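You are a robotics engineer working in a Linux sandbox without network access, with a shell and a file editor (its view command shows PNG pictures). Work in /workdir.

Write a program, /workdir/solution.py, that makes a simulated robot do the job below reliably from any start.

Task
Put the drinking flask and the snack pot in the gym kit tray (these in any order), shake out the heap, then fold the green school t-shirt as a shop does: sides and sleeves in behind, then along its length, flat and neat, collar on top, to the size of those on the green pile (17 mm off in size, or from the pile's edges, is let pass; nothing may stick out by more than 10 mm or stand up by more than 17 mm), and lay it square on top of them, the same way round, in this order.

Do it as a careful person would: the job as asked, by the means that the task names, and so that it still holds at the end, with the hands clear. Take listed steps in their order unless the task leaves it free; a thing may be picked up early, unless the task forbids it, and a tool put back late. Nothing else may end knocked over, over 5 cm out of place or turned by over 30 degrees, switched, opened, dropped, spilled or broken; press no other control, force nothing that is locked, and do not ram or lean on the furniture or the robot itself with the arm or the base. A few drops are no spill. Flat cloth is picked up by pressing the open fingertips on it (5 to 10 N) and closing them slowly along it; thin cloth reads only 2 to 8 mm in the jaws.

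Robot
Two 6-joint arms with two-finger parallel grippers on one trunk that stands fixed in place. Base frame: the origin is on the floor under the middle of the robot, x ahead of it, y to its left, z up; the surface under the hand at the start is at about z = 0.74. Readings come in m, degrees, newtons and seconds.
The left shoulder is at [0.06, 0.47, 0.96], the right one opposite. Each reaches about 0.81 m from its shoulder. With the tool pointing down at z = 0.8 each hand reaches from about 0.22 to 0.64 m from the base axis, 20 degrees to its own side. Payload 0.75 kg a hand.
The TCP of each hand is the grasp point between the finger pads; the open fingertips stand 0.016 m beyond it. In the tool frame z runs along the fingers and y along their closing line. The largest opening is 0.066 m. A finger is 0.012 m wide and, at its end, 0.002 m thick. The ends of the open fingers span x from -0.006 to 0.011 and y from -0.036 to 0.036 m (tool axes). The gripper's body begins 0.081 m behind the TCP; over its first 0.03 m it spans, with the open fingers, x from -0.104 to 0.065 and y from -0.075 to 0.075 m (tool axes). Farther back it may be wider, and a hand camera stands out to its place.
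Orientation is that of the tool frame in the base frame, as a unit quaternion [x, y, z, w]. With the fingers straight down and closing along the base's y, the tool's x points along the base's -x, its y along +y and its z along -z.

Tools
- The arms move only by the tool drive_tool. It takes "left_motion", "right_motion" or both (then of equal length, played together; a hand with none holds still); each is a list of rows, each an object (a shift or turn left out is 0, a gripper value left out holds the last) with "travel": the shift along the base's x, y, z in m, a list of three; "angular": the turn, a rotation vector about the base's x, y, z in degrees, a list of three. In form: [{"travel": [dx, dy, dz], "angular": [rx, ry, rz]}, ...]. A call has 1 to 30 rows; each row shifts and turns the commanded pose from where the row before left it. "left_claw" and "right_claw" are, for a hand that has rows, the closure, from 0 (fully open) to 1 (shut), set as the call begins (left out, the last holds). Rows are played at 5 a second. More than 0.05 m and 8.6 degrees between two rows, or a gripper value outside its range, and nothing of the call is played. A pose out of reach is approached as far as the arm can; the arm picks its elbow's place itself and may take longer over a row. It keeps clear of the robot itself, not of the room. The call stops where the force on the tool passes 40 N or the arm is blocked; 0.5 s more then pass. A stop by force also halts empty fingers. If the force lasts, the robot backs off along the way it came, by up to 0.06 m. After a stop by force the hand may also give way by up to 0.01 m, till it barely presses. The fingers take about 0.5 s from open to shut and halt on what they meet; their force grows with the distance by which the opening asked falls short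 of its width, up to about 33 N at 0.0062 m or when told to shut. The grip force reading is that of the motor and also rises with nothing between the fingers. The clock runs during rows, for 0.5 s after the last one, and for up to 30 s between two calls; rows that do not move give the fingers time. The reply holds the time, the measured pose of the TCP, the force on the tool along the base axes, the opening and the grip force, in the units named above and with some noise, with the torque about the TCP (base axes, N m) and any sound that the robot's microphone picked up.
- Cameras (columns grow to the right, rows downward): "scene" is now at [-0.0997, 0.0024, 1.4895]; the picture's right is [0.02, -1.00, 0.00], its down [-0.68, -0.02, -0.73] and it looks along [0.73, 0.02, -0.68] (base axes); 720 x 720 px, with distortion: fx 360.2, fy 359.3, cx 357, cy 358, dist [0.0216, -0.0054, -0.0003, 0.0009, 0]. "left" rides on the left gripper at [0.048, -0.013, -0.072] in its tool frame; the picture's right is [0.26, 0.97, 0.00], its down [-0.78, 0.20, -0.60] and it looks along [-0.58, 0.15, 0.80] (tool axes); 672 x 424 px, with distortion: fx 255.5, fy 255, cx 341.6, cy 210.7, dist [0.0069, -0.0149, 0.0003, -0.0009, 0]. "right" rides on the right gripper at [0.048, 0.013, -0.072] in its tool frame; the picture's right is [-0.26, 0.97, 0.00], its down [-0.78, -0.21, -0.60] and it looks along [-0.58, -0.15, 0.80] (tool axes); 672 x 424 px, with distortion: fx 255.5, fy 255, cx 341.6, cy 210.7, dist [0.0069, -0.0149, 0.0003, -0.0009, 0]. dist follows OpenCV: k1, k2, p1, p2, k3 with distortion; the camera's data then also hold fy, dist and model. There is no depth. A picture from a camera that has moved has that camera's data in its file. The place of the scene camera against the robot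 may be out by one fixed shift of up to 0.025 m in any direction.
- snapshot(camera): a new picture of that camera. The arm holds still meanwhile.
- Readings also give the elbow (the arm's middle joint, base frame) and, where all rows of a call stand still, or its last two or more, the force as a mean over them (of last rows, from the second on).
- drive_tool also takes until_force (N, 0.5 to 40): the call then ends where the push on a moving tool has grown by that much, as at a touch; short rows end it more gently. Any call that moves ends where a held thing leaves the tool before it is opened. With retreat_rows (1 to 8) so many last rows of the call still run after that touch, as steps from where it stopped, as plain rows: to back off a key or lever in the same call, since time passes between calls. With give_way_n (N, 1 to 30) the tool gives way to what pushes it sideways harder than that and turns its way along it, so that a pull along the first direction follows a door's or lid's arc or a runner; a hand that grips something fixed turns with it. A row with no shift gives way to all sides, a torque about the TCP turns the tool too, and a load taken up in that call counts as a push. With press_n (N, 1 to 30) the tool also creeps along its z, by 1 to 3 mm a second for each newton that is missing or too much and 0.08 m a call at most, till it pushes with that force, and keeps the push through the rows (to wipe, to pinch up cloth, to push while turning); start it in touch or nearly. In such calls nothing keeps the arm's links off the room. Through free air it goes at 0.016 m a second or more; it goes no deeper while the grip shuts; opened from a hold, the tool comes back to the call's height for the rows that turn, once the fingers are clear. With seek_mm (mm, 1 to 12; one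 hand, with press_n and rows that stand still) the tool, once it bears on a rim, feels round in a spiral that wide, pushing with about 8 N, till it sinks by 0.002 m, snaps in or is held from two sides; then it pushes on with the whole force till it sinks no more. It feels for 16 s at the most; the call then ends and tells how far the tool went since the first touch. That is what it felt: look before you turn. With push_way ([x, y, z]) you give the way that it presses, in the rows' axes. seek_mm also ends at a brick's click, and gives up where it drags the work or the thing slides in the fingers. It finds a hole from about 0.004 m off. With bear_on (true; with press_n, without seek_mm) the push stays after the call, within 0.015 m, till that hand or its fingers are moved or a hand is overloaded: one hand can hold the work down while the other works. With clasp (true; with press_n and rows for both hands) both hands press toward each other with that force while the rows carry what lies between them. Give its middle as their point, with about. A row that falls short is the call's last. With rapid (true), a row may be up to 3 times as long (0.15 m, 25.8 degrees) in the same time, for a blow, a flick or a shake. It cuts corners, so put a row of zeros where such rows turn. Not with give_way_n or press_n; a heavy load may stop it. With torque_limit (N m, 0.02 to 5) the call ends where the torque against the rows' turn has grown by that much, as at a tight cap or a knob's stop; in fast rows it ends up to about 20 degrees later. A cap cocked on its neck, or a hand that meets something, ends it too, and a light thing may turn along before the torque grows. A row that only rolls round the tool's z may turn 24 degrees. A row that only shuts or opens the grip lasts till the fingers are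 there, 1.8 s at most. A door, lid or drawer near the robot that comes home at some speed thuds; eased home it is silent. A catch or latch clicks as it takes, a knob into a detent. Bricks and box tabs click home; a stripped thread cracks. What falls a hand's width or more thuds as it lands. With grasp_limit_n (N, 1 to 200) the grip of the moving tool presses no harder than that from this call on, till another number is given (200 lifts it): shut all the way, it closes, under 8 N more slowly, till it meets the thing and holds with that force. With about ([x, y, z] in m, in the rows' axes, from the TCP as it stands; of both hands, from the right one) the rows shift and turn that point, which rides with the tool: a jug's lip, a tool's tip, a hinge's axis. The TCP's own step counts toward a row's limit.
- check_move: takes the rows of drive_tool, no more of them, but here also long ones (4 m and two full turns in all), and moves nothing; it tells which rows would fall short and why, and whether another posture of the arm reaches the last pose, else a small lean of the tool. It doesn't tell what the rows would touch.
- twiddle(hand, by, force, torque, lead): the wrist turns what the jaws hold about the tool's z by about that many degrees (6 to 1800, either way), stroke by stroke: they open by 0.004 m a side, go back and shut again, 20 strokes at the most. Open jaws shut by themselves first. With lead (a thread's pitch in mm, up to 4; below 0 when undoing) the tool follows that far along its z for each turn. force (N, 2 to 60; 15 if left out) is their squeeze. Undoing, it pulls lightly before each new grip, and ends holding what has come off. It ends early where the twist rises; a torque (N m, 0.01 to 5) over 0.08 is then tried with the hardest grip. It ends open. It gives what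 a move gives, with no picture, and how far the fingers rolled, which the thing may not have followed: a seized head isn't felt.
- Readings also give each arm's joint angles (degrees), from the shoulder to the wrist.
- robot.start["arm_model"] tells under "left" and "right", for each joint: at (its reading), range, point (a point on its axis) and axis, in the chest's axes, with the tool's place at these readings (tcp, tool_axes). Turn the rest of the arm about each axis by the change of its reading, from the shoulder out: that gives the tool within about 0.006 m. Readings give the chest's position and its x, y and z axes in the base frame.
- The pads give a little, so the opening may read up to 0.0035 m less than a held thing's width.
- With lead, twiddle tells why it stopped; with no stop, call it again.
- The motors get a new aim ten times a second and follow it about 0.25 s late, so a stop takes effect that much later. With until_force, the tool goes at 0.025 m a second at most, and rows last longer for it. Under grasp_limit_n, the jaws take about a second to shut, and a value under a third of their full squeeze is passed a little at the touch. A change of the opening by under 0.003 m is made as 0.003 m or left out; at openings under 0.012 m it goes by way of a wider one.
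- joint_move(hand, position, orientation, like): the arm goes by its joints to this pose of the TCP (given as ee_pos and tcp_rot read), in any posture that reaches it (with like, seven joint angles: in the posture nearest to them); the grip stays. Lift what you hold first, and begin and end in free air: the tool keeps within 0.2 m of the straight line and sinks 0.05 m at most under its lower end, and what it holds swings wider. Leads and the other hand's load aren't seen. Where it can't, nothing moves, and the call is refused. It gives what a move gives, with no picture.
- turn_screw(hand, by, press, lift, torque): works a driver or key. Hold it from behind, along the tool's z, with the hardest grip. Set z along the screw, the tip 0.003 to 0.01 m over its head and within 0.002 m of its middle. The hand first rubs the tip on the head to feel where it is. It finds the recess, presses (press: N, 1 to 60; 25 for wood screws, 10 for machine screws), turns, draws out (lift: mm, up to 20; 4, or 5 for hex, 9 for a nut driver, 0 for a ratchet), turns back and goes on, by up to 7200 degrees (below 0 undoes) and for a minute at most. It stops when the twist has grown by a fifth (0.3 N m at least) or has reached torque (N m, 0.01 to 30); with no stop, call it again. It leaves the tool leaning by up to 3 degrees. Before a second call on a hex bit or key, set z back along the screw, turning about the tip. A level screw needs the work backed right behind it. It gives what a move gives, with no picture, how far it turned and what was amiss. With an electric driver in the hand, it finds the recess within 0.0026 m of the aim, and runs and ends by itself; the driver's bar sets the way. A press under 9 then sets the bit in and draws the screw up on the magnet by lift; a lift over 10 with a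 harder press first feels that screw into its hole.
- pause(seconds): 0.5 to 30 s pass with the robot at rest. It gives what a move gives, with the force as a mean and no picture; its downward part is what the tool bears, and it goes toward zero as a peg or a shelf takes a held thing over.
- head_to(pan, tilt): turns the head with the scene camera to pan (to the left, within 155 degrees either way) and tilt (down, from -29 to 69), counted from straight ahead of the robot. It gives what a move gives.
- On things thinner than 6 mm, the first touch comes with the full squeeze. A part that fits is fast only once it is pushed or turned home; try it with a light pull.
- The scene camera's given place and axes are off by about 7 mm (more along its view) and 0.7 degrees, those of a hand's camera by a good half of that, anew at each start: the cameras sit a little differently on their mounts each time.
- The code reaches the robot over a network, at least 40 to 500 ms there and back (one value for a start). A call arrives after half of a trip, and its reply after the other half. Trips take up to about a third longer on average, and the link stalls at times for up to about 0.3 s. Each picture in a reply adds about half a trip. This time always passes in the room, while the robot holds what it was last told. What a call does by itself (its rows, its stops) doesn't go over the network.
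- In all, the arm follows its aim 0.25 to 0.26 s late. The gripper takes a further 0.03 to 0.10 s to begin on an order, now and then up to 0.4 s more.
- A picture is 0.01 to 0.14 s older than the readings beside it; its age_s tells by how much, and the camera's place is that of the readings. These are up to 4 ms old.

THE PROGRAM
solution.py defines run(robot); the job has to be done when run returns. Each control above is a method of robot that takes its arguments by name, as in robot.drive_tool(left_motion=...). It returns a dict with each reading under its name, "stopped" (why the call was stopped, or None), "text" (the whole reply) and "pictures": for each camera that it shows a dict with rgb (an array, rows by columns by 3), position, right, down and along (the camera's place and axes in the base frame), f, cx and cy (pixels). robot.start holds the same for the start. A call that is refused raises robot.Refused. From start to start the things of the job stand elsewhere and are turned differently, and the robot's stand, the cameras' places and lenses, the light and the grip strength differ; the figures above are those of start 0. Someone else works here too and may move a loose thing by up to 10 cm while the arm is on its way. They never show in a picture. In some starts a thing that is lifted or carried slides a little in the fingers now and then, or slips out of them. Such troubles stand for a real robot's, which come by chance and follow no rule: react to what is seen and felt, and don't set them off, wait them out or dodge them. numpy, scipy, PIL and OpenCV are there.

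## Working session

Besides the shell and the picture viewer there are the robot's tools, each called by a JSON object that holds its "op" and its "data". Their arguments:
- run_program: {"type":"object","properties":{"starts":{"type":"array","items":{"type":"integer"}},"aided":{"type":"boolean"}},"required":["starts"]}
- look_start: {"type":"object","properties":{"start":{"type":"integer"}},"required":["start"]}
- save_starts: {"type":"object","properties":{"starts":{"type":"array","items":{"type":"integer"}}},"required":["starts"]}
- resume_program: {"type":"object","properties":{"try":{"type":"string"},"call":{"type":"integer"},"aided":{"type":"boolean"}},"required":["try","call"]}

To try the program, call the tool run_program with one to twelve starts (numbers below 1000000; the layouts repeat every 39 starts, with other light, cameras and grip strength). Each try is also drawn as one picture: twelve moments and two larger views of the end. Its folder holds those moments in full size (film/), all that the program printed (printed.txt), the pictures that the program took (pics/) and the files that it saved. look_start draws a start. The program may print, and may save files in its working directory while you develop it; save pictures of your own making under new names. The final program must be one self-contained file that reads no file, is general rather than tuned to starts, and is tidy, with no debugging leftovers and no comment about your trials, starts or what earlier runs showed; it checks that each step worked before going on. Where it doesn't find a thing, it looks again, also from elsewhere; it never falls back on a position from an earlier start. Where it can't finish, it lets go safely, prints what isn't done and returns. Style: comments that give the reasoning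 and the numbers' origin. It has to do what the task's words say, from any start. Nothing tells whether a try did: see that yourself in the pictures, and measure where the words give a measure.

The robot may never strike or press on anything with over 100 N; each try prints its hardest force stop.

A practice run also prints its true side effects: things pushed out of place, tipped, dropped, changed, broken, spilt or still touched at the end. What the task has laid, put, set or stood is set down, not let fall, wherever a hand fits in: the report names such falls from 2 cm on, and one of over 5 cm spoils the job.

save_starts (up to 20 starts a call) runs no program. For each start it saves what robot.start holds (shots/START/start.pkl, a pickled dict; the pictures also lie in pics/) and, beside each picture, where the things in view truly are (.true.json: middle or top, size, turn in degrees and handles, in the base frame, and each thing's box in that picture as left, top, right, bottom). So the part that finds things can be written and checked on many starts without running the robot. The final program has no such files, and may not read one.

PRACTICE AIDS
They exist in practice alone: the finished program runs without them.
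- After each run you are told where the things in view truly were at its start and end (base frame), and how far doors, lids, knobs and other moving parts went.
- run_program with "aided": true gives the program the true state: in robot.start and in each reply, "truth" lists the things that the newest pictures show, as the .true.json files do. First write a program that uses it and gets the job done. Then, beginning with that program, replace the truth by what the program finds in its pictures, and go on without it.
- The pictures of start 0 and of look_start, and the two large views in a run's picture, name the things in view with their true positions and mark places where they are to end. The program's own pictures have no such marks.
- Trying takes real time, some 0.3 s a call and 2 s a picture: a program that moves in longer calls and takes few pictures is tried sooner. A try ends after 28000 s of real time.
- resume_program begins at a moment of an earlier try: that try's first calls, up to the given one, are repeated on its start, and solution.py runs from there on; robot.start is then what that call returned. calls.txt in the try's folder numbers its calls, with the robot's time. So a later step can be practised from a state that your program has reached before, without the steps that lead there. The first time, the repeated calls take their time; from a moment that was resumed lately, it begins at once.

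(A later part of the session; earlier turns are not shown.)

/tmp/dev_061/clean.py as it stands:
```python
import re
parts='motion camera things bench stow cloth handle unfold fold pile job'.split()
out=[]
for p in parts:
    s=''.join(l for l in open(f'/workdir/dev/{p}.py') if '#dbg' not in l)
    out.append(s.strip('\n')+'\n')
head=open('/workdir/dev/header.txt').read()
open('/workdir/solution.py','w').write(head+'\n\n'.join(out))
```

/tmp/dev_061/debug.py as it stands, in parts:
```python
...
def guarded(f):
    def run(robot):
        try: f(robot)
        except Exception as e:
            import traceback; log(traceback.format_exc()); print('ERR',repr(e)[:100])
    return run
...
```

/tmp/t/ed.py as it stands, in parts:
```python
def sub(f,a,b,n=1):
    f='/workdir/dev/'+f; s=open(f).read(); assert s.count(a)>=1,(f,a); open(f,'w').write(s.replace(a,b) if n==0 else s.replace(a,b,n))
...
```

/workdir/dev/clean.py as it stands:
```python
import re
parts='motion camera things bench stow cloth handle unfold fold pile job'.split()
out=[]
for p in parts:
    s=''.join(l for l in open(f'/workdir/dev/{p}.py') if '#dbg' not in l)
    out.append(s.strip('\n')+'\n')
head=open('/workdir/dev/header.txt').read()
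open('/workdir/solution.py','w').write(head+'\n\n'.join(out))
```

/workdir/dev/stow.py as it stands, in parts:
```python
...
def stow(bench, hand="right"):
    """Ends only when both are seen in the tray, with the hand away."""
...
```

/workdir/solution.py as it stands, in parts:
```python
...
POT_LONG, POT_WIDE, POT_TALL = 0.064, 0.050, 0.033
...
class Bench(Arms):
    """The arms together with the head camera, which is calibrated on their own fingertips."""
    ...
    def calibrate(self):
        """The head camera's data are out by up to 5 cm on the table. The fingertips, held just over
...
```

```bash
cd /workdir; cp /tmp/clean_062.py solution.py; cut -c1-220 runs/063_start120/log.txt | sed -n '5,60p'
```

```text
  pic 008_right.png
[  17| 11.7] mv           L [0.33  0.4   0.965] e=[0 0 5] l=1 F=[ 8 -1  1] w=65.9 R [ 0.33  -0.419  0.961] e=[0 1 1] l=1 F=[7 1 2] w=65.9
  pic 010_scene.png [[0.453, 0.093, 0.741], [0.433, 0.143, 0.742], [0.451, 0.253, 0.741], [0.518, 0.097, 0.741]] [0.461, 0.167, 0.796] open 0.18 top 0.857
  locate tray [ 0.599 -0.365  1.439] q=0.78 err [-10.   3.]
  locate pot [ 0.549 -0.239  0.979] q=0.82 err [-12.   3.]
[  21| 14.2] mv           R [ 0.496 -0.244  0.888] e=[-5 -4 -2] l=22 F=[-5 -3  2] w=65.9
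  pic 012_scene.png [[0.453, 0.093, 0.741], [0.433, 0.143, 0.742], [0.451, 0.253, 0.741], [0.518, 0.097, 0.741]] [0.461, 0.167, 0.796] open 0.18 top 0.857
  locate pot [ 0.549 -0.239  0.567] q=0.83 err [-12.   3.]
  locate tray [ 0.6   -0.365  1.495] q=0.53 err [-9.  3.]
[  25| 16.1] mv           R [ 0.535 -0.238  0.795] e=[-8 -4 -2] l=21 F=[-8 -5  2] w=65.9
  pic 014_right.png
APART pot [0.0106 0.0074]
[  28| 17.6] mv           R [ 0.556 -0.234  0.753] e=[-7 -2 -2] l=21 F=[-10  -6   6] w=65.9
[  30| 19.4] mv           R [ 0.558 -0.233  0.753] e=[-5 -2 -2] l=22 F=[-3 -2  4] w=47.8
[  34| 20.8] mv           R [ 0.552 -0.237  0.81 ] e=[ -6  -4 -17] l=21 F=[ 5  2 -5] w=48.9
  pic 019_right.png
   T [('snack pot', [0.554, -0.246, 0.805], -95.0), ('gym kit t', [0.609, -0.368, 0.761], -89.0)]
[  38| 23.1] mv           R [ 0.575 -0.379  0.813] e=[ -6  -3 -14] l=21 F=[13  3 -4] w=47.8
  pic 021_right.png
   T [('snack pot', [0.577, -0.386, 0.809], -94.0), ('gym kit t', [0.609, -0.368, 0.761], -89.0)]
  pic 022_scene.png [[0.453, 0.093, 0.741], [0.433, 0.143, 0.742], [0.451, 0.253, 0.741], [0.518, 0.097, 0.741]] [0.461, 0.167, 0.796] open 0.18 top 0.857
  locate tray [ 0.598 -0.364  0.812] q=0.55 err [-11.   4.]
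[  44| 25.1] mv           R [ 0.58  -0.378  0.785] e=[-1 -1  6] l=22 F=[-1  0  8] w=47.8
  pic 024_right.png
   T [('snack pot', [0.582, -0.386, 0.781], -94.0), ('gym kit t', [0.609, -0.368, 0.761], -89.0)]
[  49| 27.3] mv           R [ 0.58  -0.377  0.785] e=[-1 -1  6] l=23 F=[1 0 7] w=47.8
[  51| 28.7] mv           R [ 0.578 -0.378  0.781] e=[-2 -1 -1] l=22 F=[-3 -1  2] w=62.9
```

```bash
cd /workdir/dev; cat stow.py; cat b.sh; cat e4.py
```

```text
# ----------------------------------------------------------------------------------------------
# The flask and the pot go in the tray
# ----------------------------------------------------------------------------------------------
# For each thing: its width in the jaws, the height of the grip, the height of its colour's top, how far
# it can slide down in the fingers and still be held, and its place in the tray (ahead, left). So
# staggered, the two leave room for the open fingers and neither hides the other from the head. The
# flask is held above its middle, where it hangs upright even if it turns between the pads.
STOWED = {"pot": (POT_WIDE, 0.024, POT_TALL, 0.022, (-0.028, -0.013)),
          "flask": (FLASK_WIDE, 0.071, FLASK_BLUE, 0.048, (0.039, 0.029))}
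STOW_LEAN = 22          # lifts the far side of the gripper's body over the flask
OVER_ALL = 0.15         # fingertips this high clear the flask and hide nothing below from the head
RISING_LAG = 0.017      # a rising arm comes to rest about this much below its command
GLIMPSED = 0.15         # least outline fit of a thing that is tipped or half hidden


def turned(offset, yaw):
    return offset[0] * way(yaw) + offset[1] * way(yaw + 90)


def in_tray(pose, tray):
    ahead, left = turned(pose[:2] - tray[:2], -tray[2])
    return abs(ahead) < TRAY_LONG / 2 and abs(left) < TRAY_WIDE / 2


def stow(bench, hand="right"):
    """Ends only when both are seen in the tray, with the hand away."""
    for attempt in range(8):
        bench.park()
        view = bench.look()
        tray = bench.find("tray", view)
        poses = {name: bench.find(name, view, least=GLIMPSED) for name in STOWED}
        left_out = [name for name in STOWED if not in_tray(poses[name], tray)]
        if not left_out:
            return
        for name in left_out:
            taken = take(bench, hand, name, poses[name])
            if taken:
                lowest = bench.tip(hand)[2] + TRAY_FLOOR
                try:
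                    carry_to_tray(bench, hand, name, *taken)
                finally:        # wherever it has got to, it is not let fall
                    set_down(bench, hand, name, lowest)
            back = bench.tip(hand) - bench.turn(hand).apply(UP) * 0.08
            bench.go({hand: [(back, None), (at(back, OVER_ALL + RISING_LAG), None)]}, claw=None if taken else 0)
            if not taken:
                break
    raise Trouble("the flask and the pot are not both in the tray")


def take(bench, hand, name, pose):
    """Grips the thing and returns its pose and the tray's, or None. Someone may move them meanwhile, so
    the head looks again when the hand is above the thing, and the hand's camera just before the grip."""
    width, grip_height, top, _, _ = STOWED[name]
    doubted = False
    for attempt in range(5):
        yaw = outwards(hand, pose) if name == "flask" else pose[2]
        turn = within_reach(hand, at(pose, 0.06), tool(yaw, STOW_LEAN))
        if turn is None:
            raise Trouble(f"the {name} is out of reach")
        along, across = turn.apply(UP), turn.apply((0, 1, 0))
        tip = at(pose, BOARD + grip_height) + along * TCP_TO_TIP
        above = tip + along * (TABLE + OVER_ALL - tip[2]) / along[2]
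        bench.go({hand: [(above, turn)]}, claw=0)
        view = bench.look()
        before, pose, tray = pose, bench.find(name, view, least=GLIMPSED), bench.find("tray", view)
        if (np.linalg.norm(pose[:2] - before[:2]) > 0.012 or not np.allclose(bench.aim[hand][0], above)
                or name == "pot" and abs(wrap(pose[2] - yaw, 180)) > 10):
            continue
        close = tip + along * (TABLE + BOARD + top + 0.018 - tip[2]) / along[2] + np.r_[pose[:2] - before[:2], 0]
        if bench.move({hand: [(close - bench.lag(hand) * (1, 1, 0), None)]}, speed=0.15):
            return None
        seen = bench.see_from_hand(SHAPES[name][0], at(pose, BOARD + top - 0.005))
        if seen is None:
            return None
        apart = turned(seen - pose[:2], -yaw)
        log('APART', name, np.round(apart, 4))  #dbg
        if doubted or np.all(np.abs(apart) < (0.02, 0.015)):
            break
        doubted = True
    else:
        return None
    # The fingers pass the thing by 8 mm a side. Across them both cameras are good to 4 mm; along them
    # the hand's is out by up to 10 mm.
    pose = np.r_[seen - turned(np.clip(apart * (1, 0.5), (-0.01, -0.004), (0.01, 0.004)), yaw), pose[2]]
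    tip[:2] += pose[:2] - before[:2]
    aside = across * ((tip - bench.tip(hand)) @ across)
    stop = bench.move({hand: [(bench.aim[hand][0] + aside, None), (tip - bench.lag(hand) * (1, 1, 0), None)]}, speed=0.08)
    off = bench.tip(hand) - tip
    if stop or off[2] > 0.012 or abs(off @ across) > 0.008:       # a finger has landed on it
        return None
    bench.grip([hand], 0, rows=6)
    return (pose, tray) if abs(bench.opening(hand) - width) < 0.007 else None


def still_held(bench, hand, name):
    return bench.opening(hand) > STOWED[name][0] - 0.02


def carry_to_tray(bench, hand, name, pose, tray):
    """Over the wall, high enough even if it slides, and down to where it could first touch its place."""
    slide, place = STOWED[name][3:]
    gripped, turn, lift = bench.tip(hand), bench.aim[hand][1], TRAY_TALL + slide + 0.005

    def lost(path):
        return bench.move({hand: path}, speed=0.12) and not still_held(bench, hand, name)

    if lost([(gripped + UP * (lift + RISING_LAG), None)]):
        return
    high = gripped[2] + lift - bench.lag(hand)[2]
    for attempt in range(3):
        if name == "pot":
            turn = Rotation.from_euler("z", tray[2] - yaw_of(turn), degrees=True) * turn
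        spot = tray[:2] + turned(place, tray[2]) + gripped[:2] - pose[:2]
        if lost([(np.r_[bench.aim[hand][0][:2], high], None), (np.r_[spot, high], turn)]):
            return
        # The hand hides much of the tray now, so only a clear sight of it elsewhere counts.
        seen, fit = locate(bench.look(), bench.balance, "tray", tray, 0.13, tray)
        if fit < FOUND or np.linalg.norm(seen[:2] - tray[:2]) < 0.012:
            break
        tray = seen
    bench.move({hand: [(np.r_[spot, gripped[2] + TRAY_FLOOR + slide], None)]}, speed=0.08)


def set_down(bench, hand, name, lowest):
    """How low it hangs is not known, so it goes down by feel, at most till the fingertips are `lowest`."""
    if not still_held(bench, hand, name):
        return
    for attempt in range(5):
        before = bench.tip(hand)[2]
        bench.press([hand], 3, rows=8)
        if before - bench.tip(hand)[2] < 0.004 or bench.tip(hand)[2] < lowest + 0.002:
            break
    bench.grip([hand], STOWED[name][0] + 0.013)
#!/bin/sh
/workdir/dev/build.sh motion camera things bench stow cloth handle unfold fold pile job debug "$@"

def run(robot):
    b=Bench(robot); b.calibrate()
    real=Arms.move
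    def mv(s,paths,*a,**k):
        r=real(s,paths,*a,**k)
        if s.opening('right')<0.056 and 'claw' not in k and 'press_n' not in k and not DONE:
            s.picture('right'); log('   T',[(t['name'][:9],t['centre'],t.get('yaw')) for t in TRUTH[0] or [] if t['name'] in('snack pot','gym kit tray')])
        return r
    DONE=[]
    Arms.move=mv
    b.park(); v=b.look(); b.find('tray',v); p=b.find('pot',v); t=take(b,'right','pot',p); low=b.tip('right')[2]+TRAY_FLOOR
    carry_to_tray(b,'right','pot',*t); set_down(b,'right','pot',low)
run=guarded(run)
```

```bash
cd /workdir/dev; cp stow.py /tmp/stow_062.py; python3 - <<'E'
exec(open('/tmp/t/ed.py').read())
sub('stow.py','STOWED = {"pot": (POT_WIDE, 0.024, POT_TALL, 0.022,','STOWED = {"pot": (POT_WIDE, 0.024, POT_TALL, 0.028,')
sub('stow.py','TRAY_TALL + slide + 0.005','TRAY_TALL + slide + OVER_RIM')
sub('stow.py','GLIMPSED = 0.15 ','OVER_RIM = 0.025        # a loaded arm sags by a centimetre, and a thing that turns in the pads hangs lower\nGLIMPSED = 0.15 ')
E
cat > e5.py <<'E'

def run(robot):
    b=Bench(robot); b.calibrate()
    stow(b); log('STOWED')
run=guarded(run)
E
diff stow.py /tmp/stow_062.py; grep -n "TRAY_TALL\b.*=\|POT_TALL.*=" *.py | head; python3 clean.py; cp ../solution.py /tmp/clean_064.py; ./b.sh e5; python3 -m py_compile ../solution.py; grep -n "def run" -A32 job.py
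```

```text
10c10
< STOWED = {"pot": (POT_WIDE, 0.024, POT_TALL, 0.028, (-0.028, -0.013)),
---
> STOWED = {"pot": (POT_WIDE, 0.024, POT_TALL, 0.022, (-0.028, -0.013)),
15d14
< OVER_RIM = 0.025        # a loaded arm sags by a centimetre, and a thing that turns in the pads hangs lower
105c104
<     gripped, turn, lift = bench.tip(hand), bench.aim[hand][1], TRAY_TALL + slide + OVER_RIM
---
>     gripped, turn, lift = bench.tip(hand), bench.aim[hand][1], TRAY_TALL + slide + 0.005
things.py:8:POT_LONG, POT_WIDE, POT_TALL = 0.064, 0.050, 0.033
things.py:10:TRAY_LONG, TRAY_WIDE, TRAY_TALL, TRAY_FLOOR = 0.150, 0.130, 0.030, 0.004
59:def run(robot):
60-    bench = Bench(robot)
61-    steps = [("calibrate the head camera", Bench.calibrate),
62-             ("put the flask and the snack pot in the tray", stow),
63-             ("shake out the shirt, fold it and lay it on the pile", fold_shirt),
64-             ("push the pile back to its place", push_pile_back)]
65-    for number, (_, step) in enumerate(steps):
66-        try:
67-            step(bench)
68-            pickle.dump((bench.fix, bench.offset, bench.balance, bench.hand_balance, bench.mount), open('cal.pkl', 'wb'))  #dbg
69-        except Trouble as trouble:
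70-            print(f"Stopped, as {trouble}. Not done: " + "; ".join(task for task, _ in steps[number:]) + ".")
71-            try:
72-                lay_aside(bench)
73-                push_pile_back(bench)
74-            except Trouble as further:
75-                print(f"The table is not left in order, as {further}.")
76-            return
77-    inspect(bench)  #dbg
78-    print("Done.")
```

{"op": "resume_program", "data": {"try": "062_start120", "call": 1}}

```text
start 120: the program ran to its end; ended at 52 s after 37 calls; force stops 0; side effects: none; picture: runs/064_start120/film.png
truly, at the start (base frame, m): drinking flask middle [0.649, -0.241, 0.797], turned -89.0 degrees; gym tray top [0.609, -0.368, 0.75], turned -89.0 degrees; snack pot middle [0.561, -0.242, 0.762], turned -89.0 degrees; green school t-shirt middle [0.46, 0.137, 0.774], its own corners (two of the hem, then the upper outer ends) [[0.453, 0.093, 0.741], [0.433, 0.143, 0.742], [0.451, 0.253, 0.741], [0.518, 0.097, 0.741]], the middle of its top edge [0.461, 0.167, 0.796], 18% lying open; folded green t-shirt middle [0.37, -0.325, 0.777], turned -88.0 degrees; folded green t-shirt middle [0.38, -0.32, 0.756], turned -90.0 degrees; pile board middle [0.47, -0.319, 0.743], turned -89.0 degrees
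truly, at the end (base frame, m): drinking flask middle [0.64, -0.338, 0.801], turned -89.0 degrees; gym tray top [0.609, -0.368, 0.75], turned -89.0 degrees; snack pot middle [0.585, -0.389, 0.766], turned -86.0 degrees; green school t-shirt middle [0.46, 0.137, 0.774], its own corners (two of the hem, then the upper outer ends) [[0.453, 0.093, 0.741], [0.433, 0.143, 0.742], [0.451, 0.253, 0.741], [0.518, 0.097, 0.741]], the middle of its top edge [0.461, 0.167, 0.796], 18% lying open; folded green t-shirt middle [0.37, -0.325, 0.777], turned -88.0 degrees; folded green t-shirt middle [0.38, -0.32, 0.756], turned -90.0 degrees; pile board middle [0.47, -0.319, 0.743], turned -89.0 degrees; gym kit tray middle [0.609, -0.368, 0.761], turned -89.0 degrees
```

View /workdir/runs/064_start120/film.png

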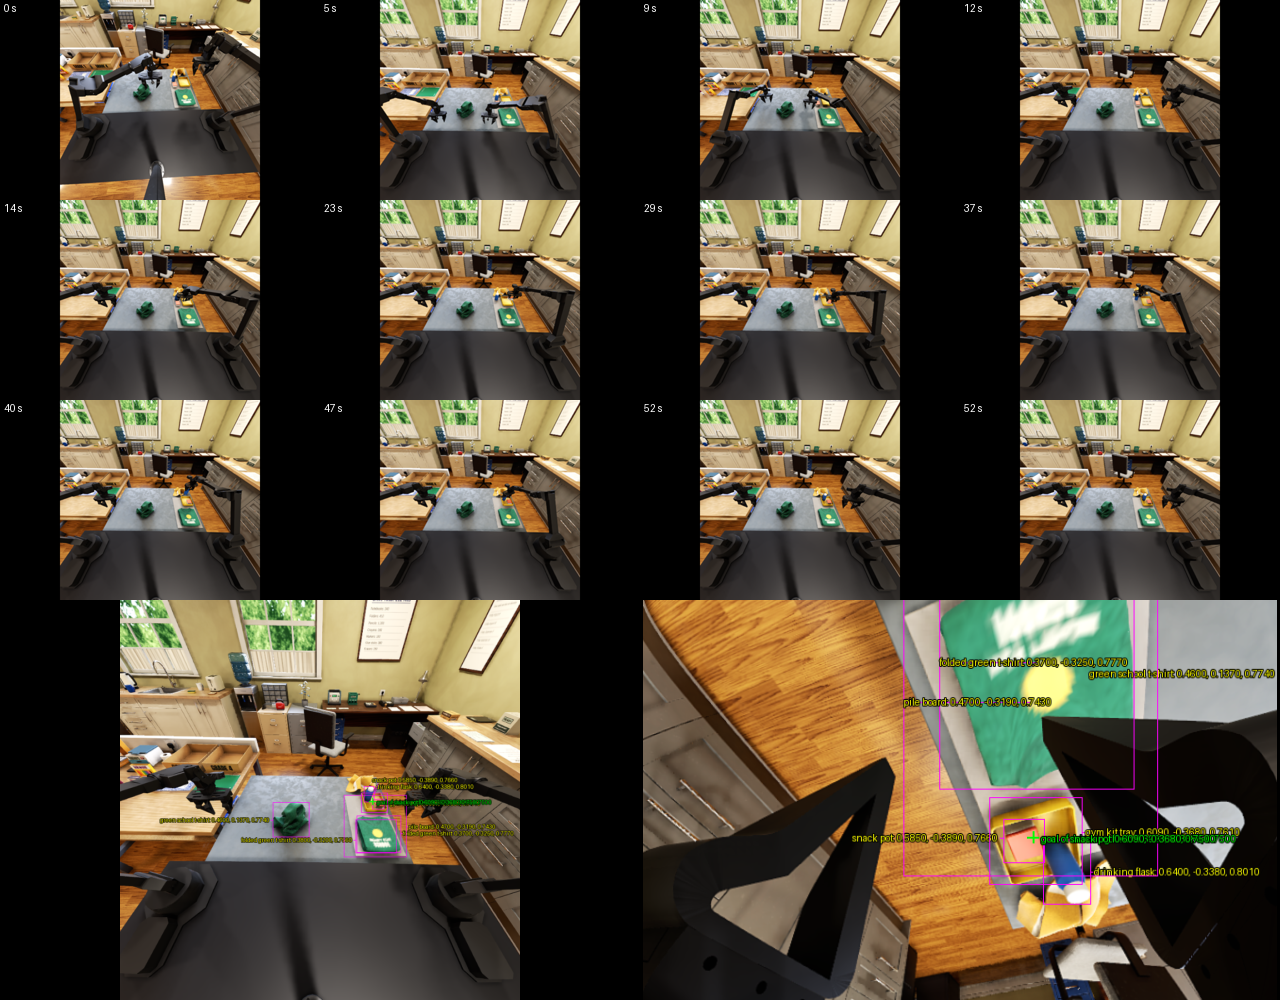

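```bash
ls /workdir/runs | tail -12; cat /workdir/runs/064_start120/printed.txt | cut -c1-200 | tail -40
```

```text
060_start64
061_start112
061_start113
061_start114
061_start115
061_start116
061_start117
062_start118
062_start119
062_start120
063_start120
064_start120
```

{"op": "resume_program", "data": {"try": "062_start118", "call": 1}}

```text
start 118: the program ran to its end; ended at 76 s after 38 calls; force stops 0; side effects: none; picture: runs/065_start118/film.png
truly, at the start (base frame, m): drinking flask middle [0.671, -0.233, 0.797], turned -92.0 degrees; gym tray top [0.625, -0.359, 0.75], turned -92.0 degrees; snack pot middle [0.583, -0.231, 0.762], turned -92.0 degrees; green school t-shirt middle [0.46, 0.163, 0.774], its own corners (two of the hem, then the upper outer ends) [[0.467, 0.207, 0.741], [0.487, 0.157, 0.742], [0.469, 0.047, 0.741], [0.402, 0.203, 0.741]], the middle of its top edge [0.459, 0.133, 0.796], 18% lying open; folded green t-shirt middle [0.389, -0.305, 0.777], turned -90.0 degrees; folded green t-shirt middle [0.399, -0.303, 0.756], turned -93.0 degrees; pile board middle [0.489, -0.303, 0.743], turned -92.0 degrees; gym kit tray middle [0.625, -0.359, 0.761], turned -92.0 degrees
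truly, at the end (base frame, m): drinking flask middle [0.672, -0.331, 0.801], turned -94.0 degrees; gym tray top [0.625, -0.359, 0.75], turned -92.0 degrees; snack pot middle [0.601, -0.371, 0.766], turned -89.0 degrees; green school t-shirt middle [0.46, 0.163, 0.774], its own corners (two of the hem, then the upper outer ends) [[0.467, 0.207, 0.741], [0.487, 0.157, 0.742], [0.469, 0.047, 0.741], [0.402, 0.203, 0.741]], the middle of its top edge [0.459, 0.133, 0.796], 18% lying open; folded green t-shirt middle [0.389, -0.305, 0.777], turned -90.0 degrees; folded green t-shirt middle [0.399, -0.303, 0.756], turned -93.0 degrees; pile board middle [0.489, -0.303, 0.743], turned -92.0 degrees; gym kit tray middle [0.625, -0.359, 0.761], turned -92.0 degrees
```

{"op": "resume_program", "data": {"try": "061_start113", "call": 1}}

```text
start 113: the program ran to its end; ended at 63 s after 38 calls; force stops 0; side effects: none; picture: runs/066_start113/film.png
truly, at the start (base frame, m): drinking flask middle [0.65, -0.21, 0.797], turned -85.0 degrees; gym tray top [0.618, -0.34, 0.75], turned -85.0 degrees; snack pot middle [0.562, -0.217, 0.762], turned -85.0 degrees; green school t-shirt middle [0.46, 0.163, 0.774], its own corners (two of the hem, then the upper outer ends) [[0.467, 0.207, 0.741], [0.487, 0.157, 0.742], [0.469, 0.047, 0.741], [0.402, 0.203, 0.741]], the middle of its top edge [0.459, 0.133, 0.796], 18% lying open; folded green t-shirt middle [0.377, -0.312, 0.777], turned -84.0 degrees; folded green t-shirt middle [0.389, -0.304, 0.756], turned -87.0 degrees; pile board middle [0.477, -0.299, 0.743], turned -85.0 degrees
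truly, at the end (base frame, m): drinking flask middle [0.651, -0.303, 0.801], turned -85.0 degrees; gym tray top [0.618, -0.34, 0.75], turned -85.0 degrees; snack pot middle [0.596, -0.347, 0.766], turned -82.0 degrees; green school t-shirt middle [0.46, 0.163, 0.774], its own corners (two of the hem, then the upper outer ends) [[0.467, 0.207, 0.741], [0.487, 0.157, 0.742], [0.469, 0.047, 0.741], [0.402, 0.203, 0.741]], the middle of its top edge [0.459, 0.133, 0.796], 18% lying open; folded green t-shirt middle [0.377, -0.312, 0.777], turned -84.0 degrees; folded green t-shirt middle [0.389, -0.304, 0.756], turned -87.0 degrees; pile board middle [0.477, -0.299, 0.743], turned -85.0 degrees; gym kit tray middle [0.618, -0.34, 0.761], turned -85.0 degrees
```

{"op": "resume_program", "data": {"try": "061_start116", "call": 1}}

```text
start 116: the program ran to its end; ended at 56 s after 38 calls; force stops 0; side effects: none; picture: runs/067_start116/film.png
truly, at the start (base frame, m): drinking flask middle [0.653, -0.228, 0.797], turned -88.0 degrees; gym tray top [0.615, -0.356, 0.75], turned -88.0 degrees; snack pot middle [0.565, -0.231, 0.762], turned -88.0 degrees; green school t-shirt middle [0.457, 0.141, 0.772], its own corners (two of the hem, then the upper outer ends) [[0.536, 0.145, 0.741], [0.464, 0.137, 0.741], [0.408, 0.239, 0.741], [0.512, 0.064, 0.741]], the middle of its top edge [0.373, 0.163, 0.745], 21% lying open; folded green t-shirt middle [0.375, -0.316, 0.777], turned -87.0 degrees; folded green t-shirt middle [0.386, -0.311, 0.756], turned -90.0 degrees; pile board middle [0.475, -0.309, 0.743], turned -88.0 degrees; gym kit tray middle [0.615, -0.356, 0.761], turned -88.0 degrees
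truly, at the end (base frame, m): drinking flask middle [0.651, -0.324, 0.801], turned -88.0 degrees; gym tray top [0.615, -0.356, 0.75], turned -88.0 degrees; snack pot middle [0.59, -0.37, 0.766], turned -88.0 degrees; green school t-shirt middle [0.457, 0.141, 0.772], its own corners (two of the hem, then the upper outer ends) [[0.536, 0.145, 0.741], [0.464, 0.137, 0.741], [0.408, 0.239, 0.741], [0.512, 0.064, 0.741]], the middle of its top edge [0.373, 0.163, 0.745], 21% lying open; folded green t-shirt middle [0.375, -0.316, 0.777], turned -87.0 degrees; folded green t-shirt middle [0.386, -0.311, 0.756], turned -90.0 degrees; pile board middle [0.475, -0.309, 0.743], turned -88.0 degrees; gym kit tray middle [0.615, -0.356, 0.761], turned -88.0 degrees
```

```bash
cd /workdir/dev; python3 clean.py; cd ..; python3 -m py_compile solution.py; rm -rf __pycache__; cmp solution.py /tmp/clean_064.py && echo same; diff solution.py /tmp/clean_062.py; for r in runs/06[5-7]_*; do echo $r; tail -3 $r/printed.txt | cut -c1-160; done
```

```text
same
575c575
< STOWED = {"pot": (POT_WIDE, 0.024, POT_TALL, 0.028, (-0.028, -0.013)),
---
> STOWED = {"pot": (POT_WIDE, 0.024, POT_TALL, 0.022, (-0.028, -0.013)),
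580d579
< OVER_RIM = 0.025        # a loaded arm sags by a centimetre, and a thing that turns in the pads hangs lower
669c668
<     gripped, turn, lift = bench.tip(hand), bench.aim[hand][1], TRAY_TALL + slide + OVER_RIM
---
>     gripped, turn, lift = bench.tip(hand), bench.aim[hand][1], TRAY_TALL + slide + 0.005
runs/065_start118
runs/066_start113
runs/067_start116
```

```bash
cd /workdir; grep -n "#dbg\|pickle\|open(\|truth\|TRUTH\|imwrite\|log(" solution.py; python3 -B -c "
import solution; print(callable(solution.run))"; python3 -m pyflakes solution.py 2>&1 | head -5; wc -l solution.py; tail -24 solution.py; rm -rf __pycache__
```

```text
125:        self.offset = {hand: np.zeros(3) for hand in HANDS}     # from the readings to the truth
True
python3.13: No module named pyflakes
1599 solution.py
            return
        except Trouble as trouble:
            print(f"The fold has failed: {trouble}.")
    raise Trouble("the shirt would not fold")


def run(robot):
    bench = Bench(robot)
    steps = [("calibrate the head camera", Bench.calibrate),
             ("put the flask and the snack pot in the tray", stow),
             ("shake out the shirt, fold it and lay it on the pile", fold_shirt),
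             ("push the pile back to its place", push_pile_back)]
    for number, (_, step) in enumerate(steps):
        try:
            step(bench)
        except Trouble as trouble:
            print(f"Stopped, as {trouble}. Not done: " + "; ".join(task for task, _ in steps[number:]) + ".")
            try:
                lay_aside(bench)
                push_pile_back(bench)
            except Trouble as further:
                print(f"The table is not left in order, as {further}.")
            return
    print("Done.")
```

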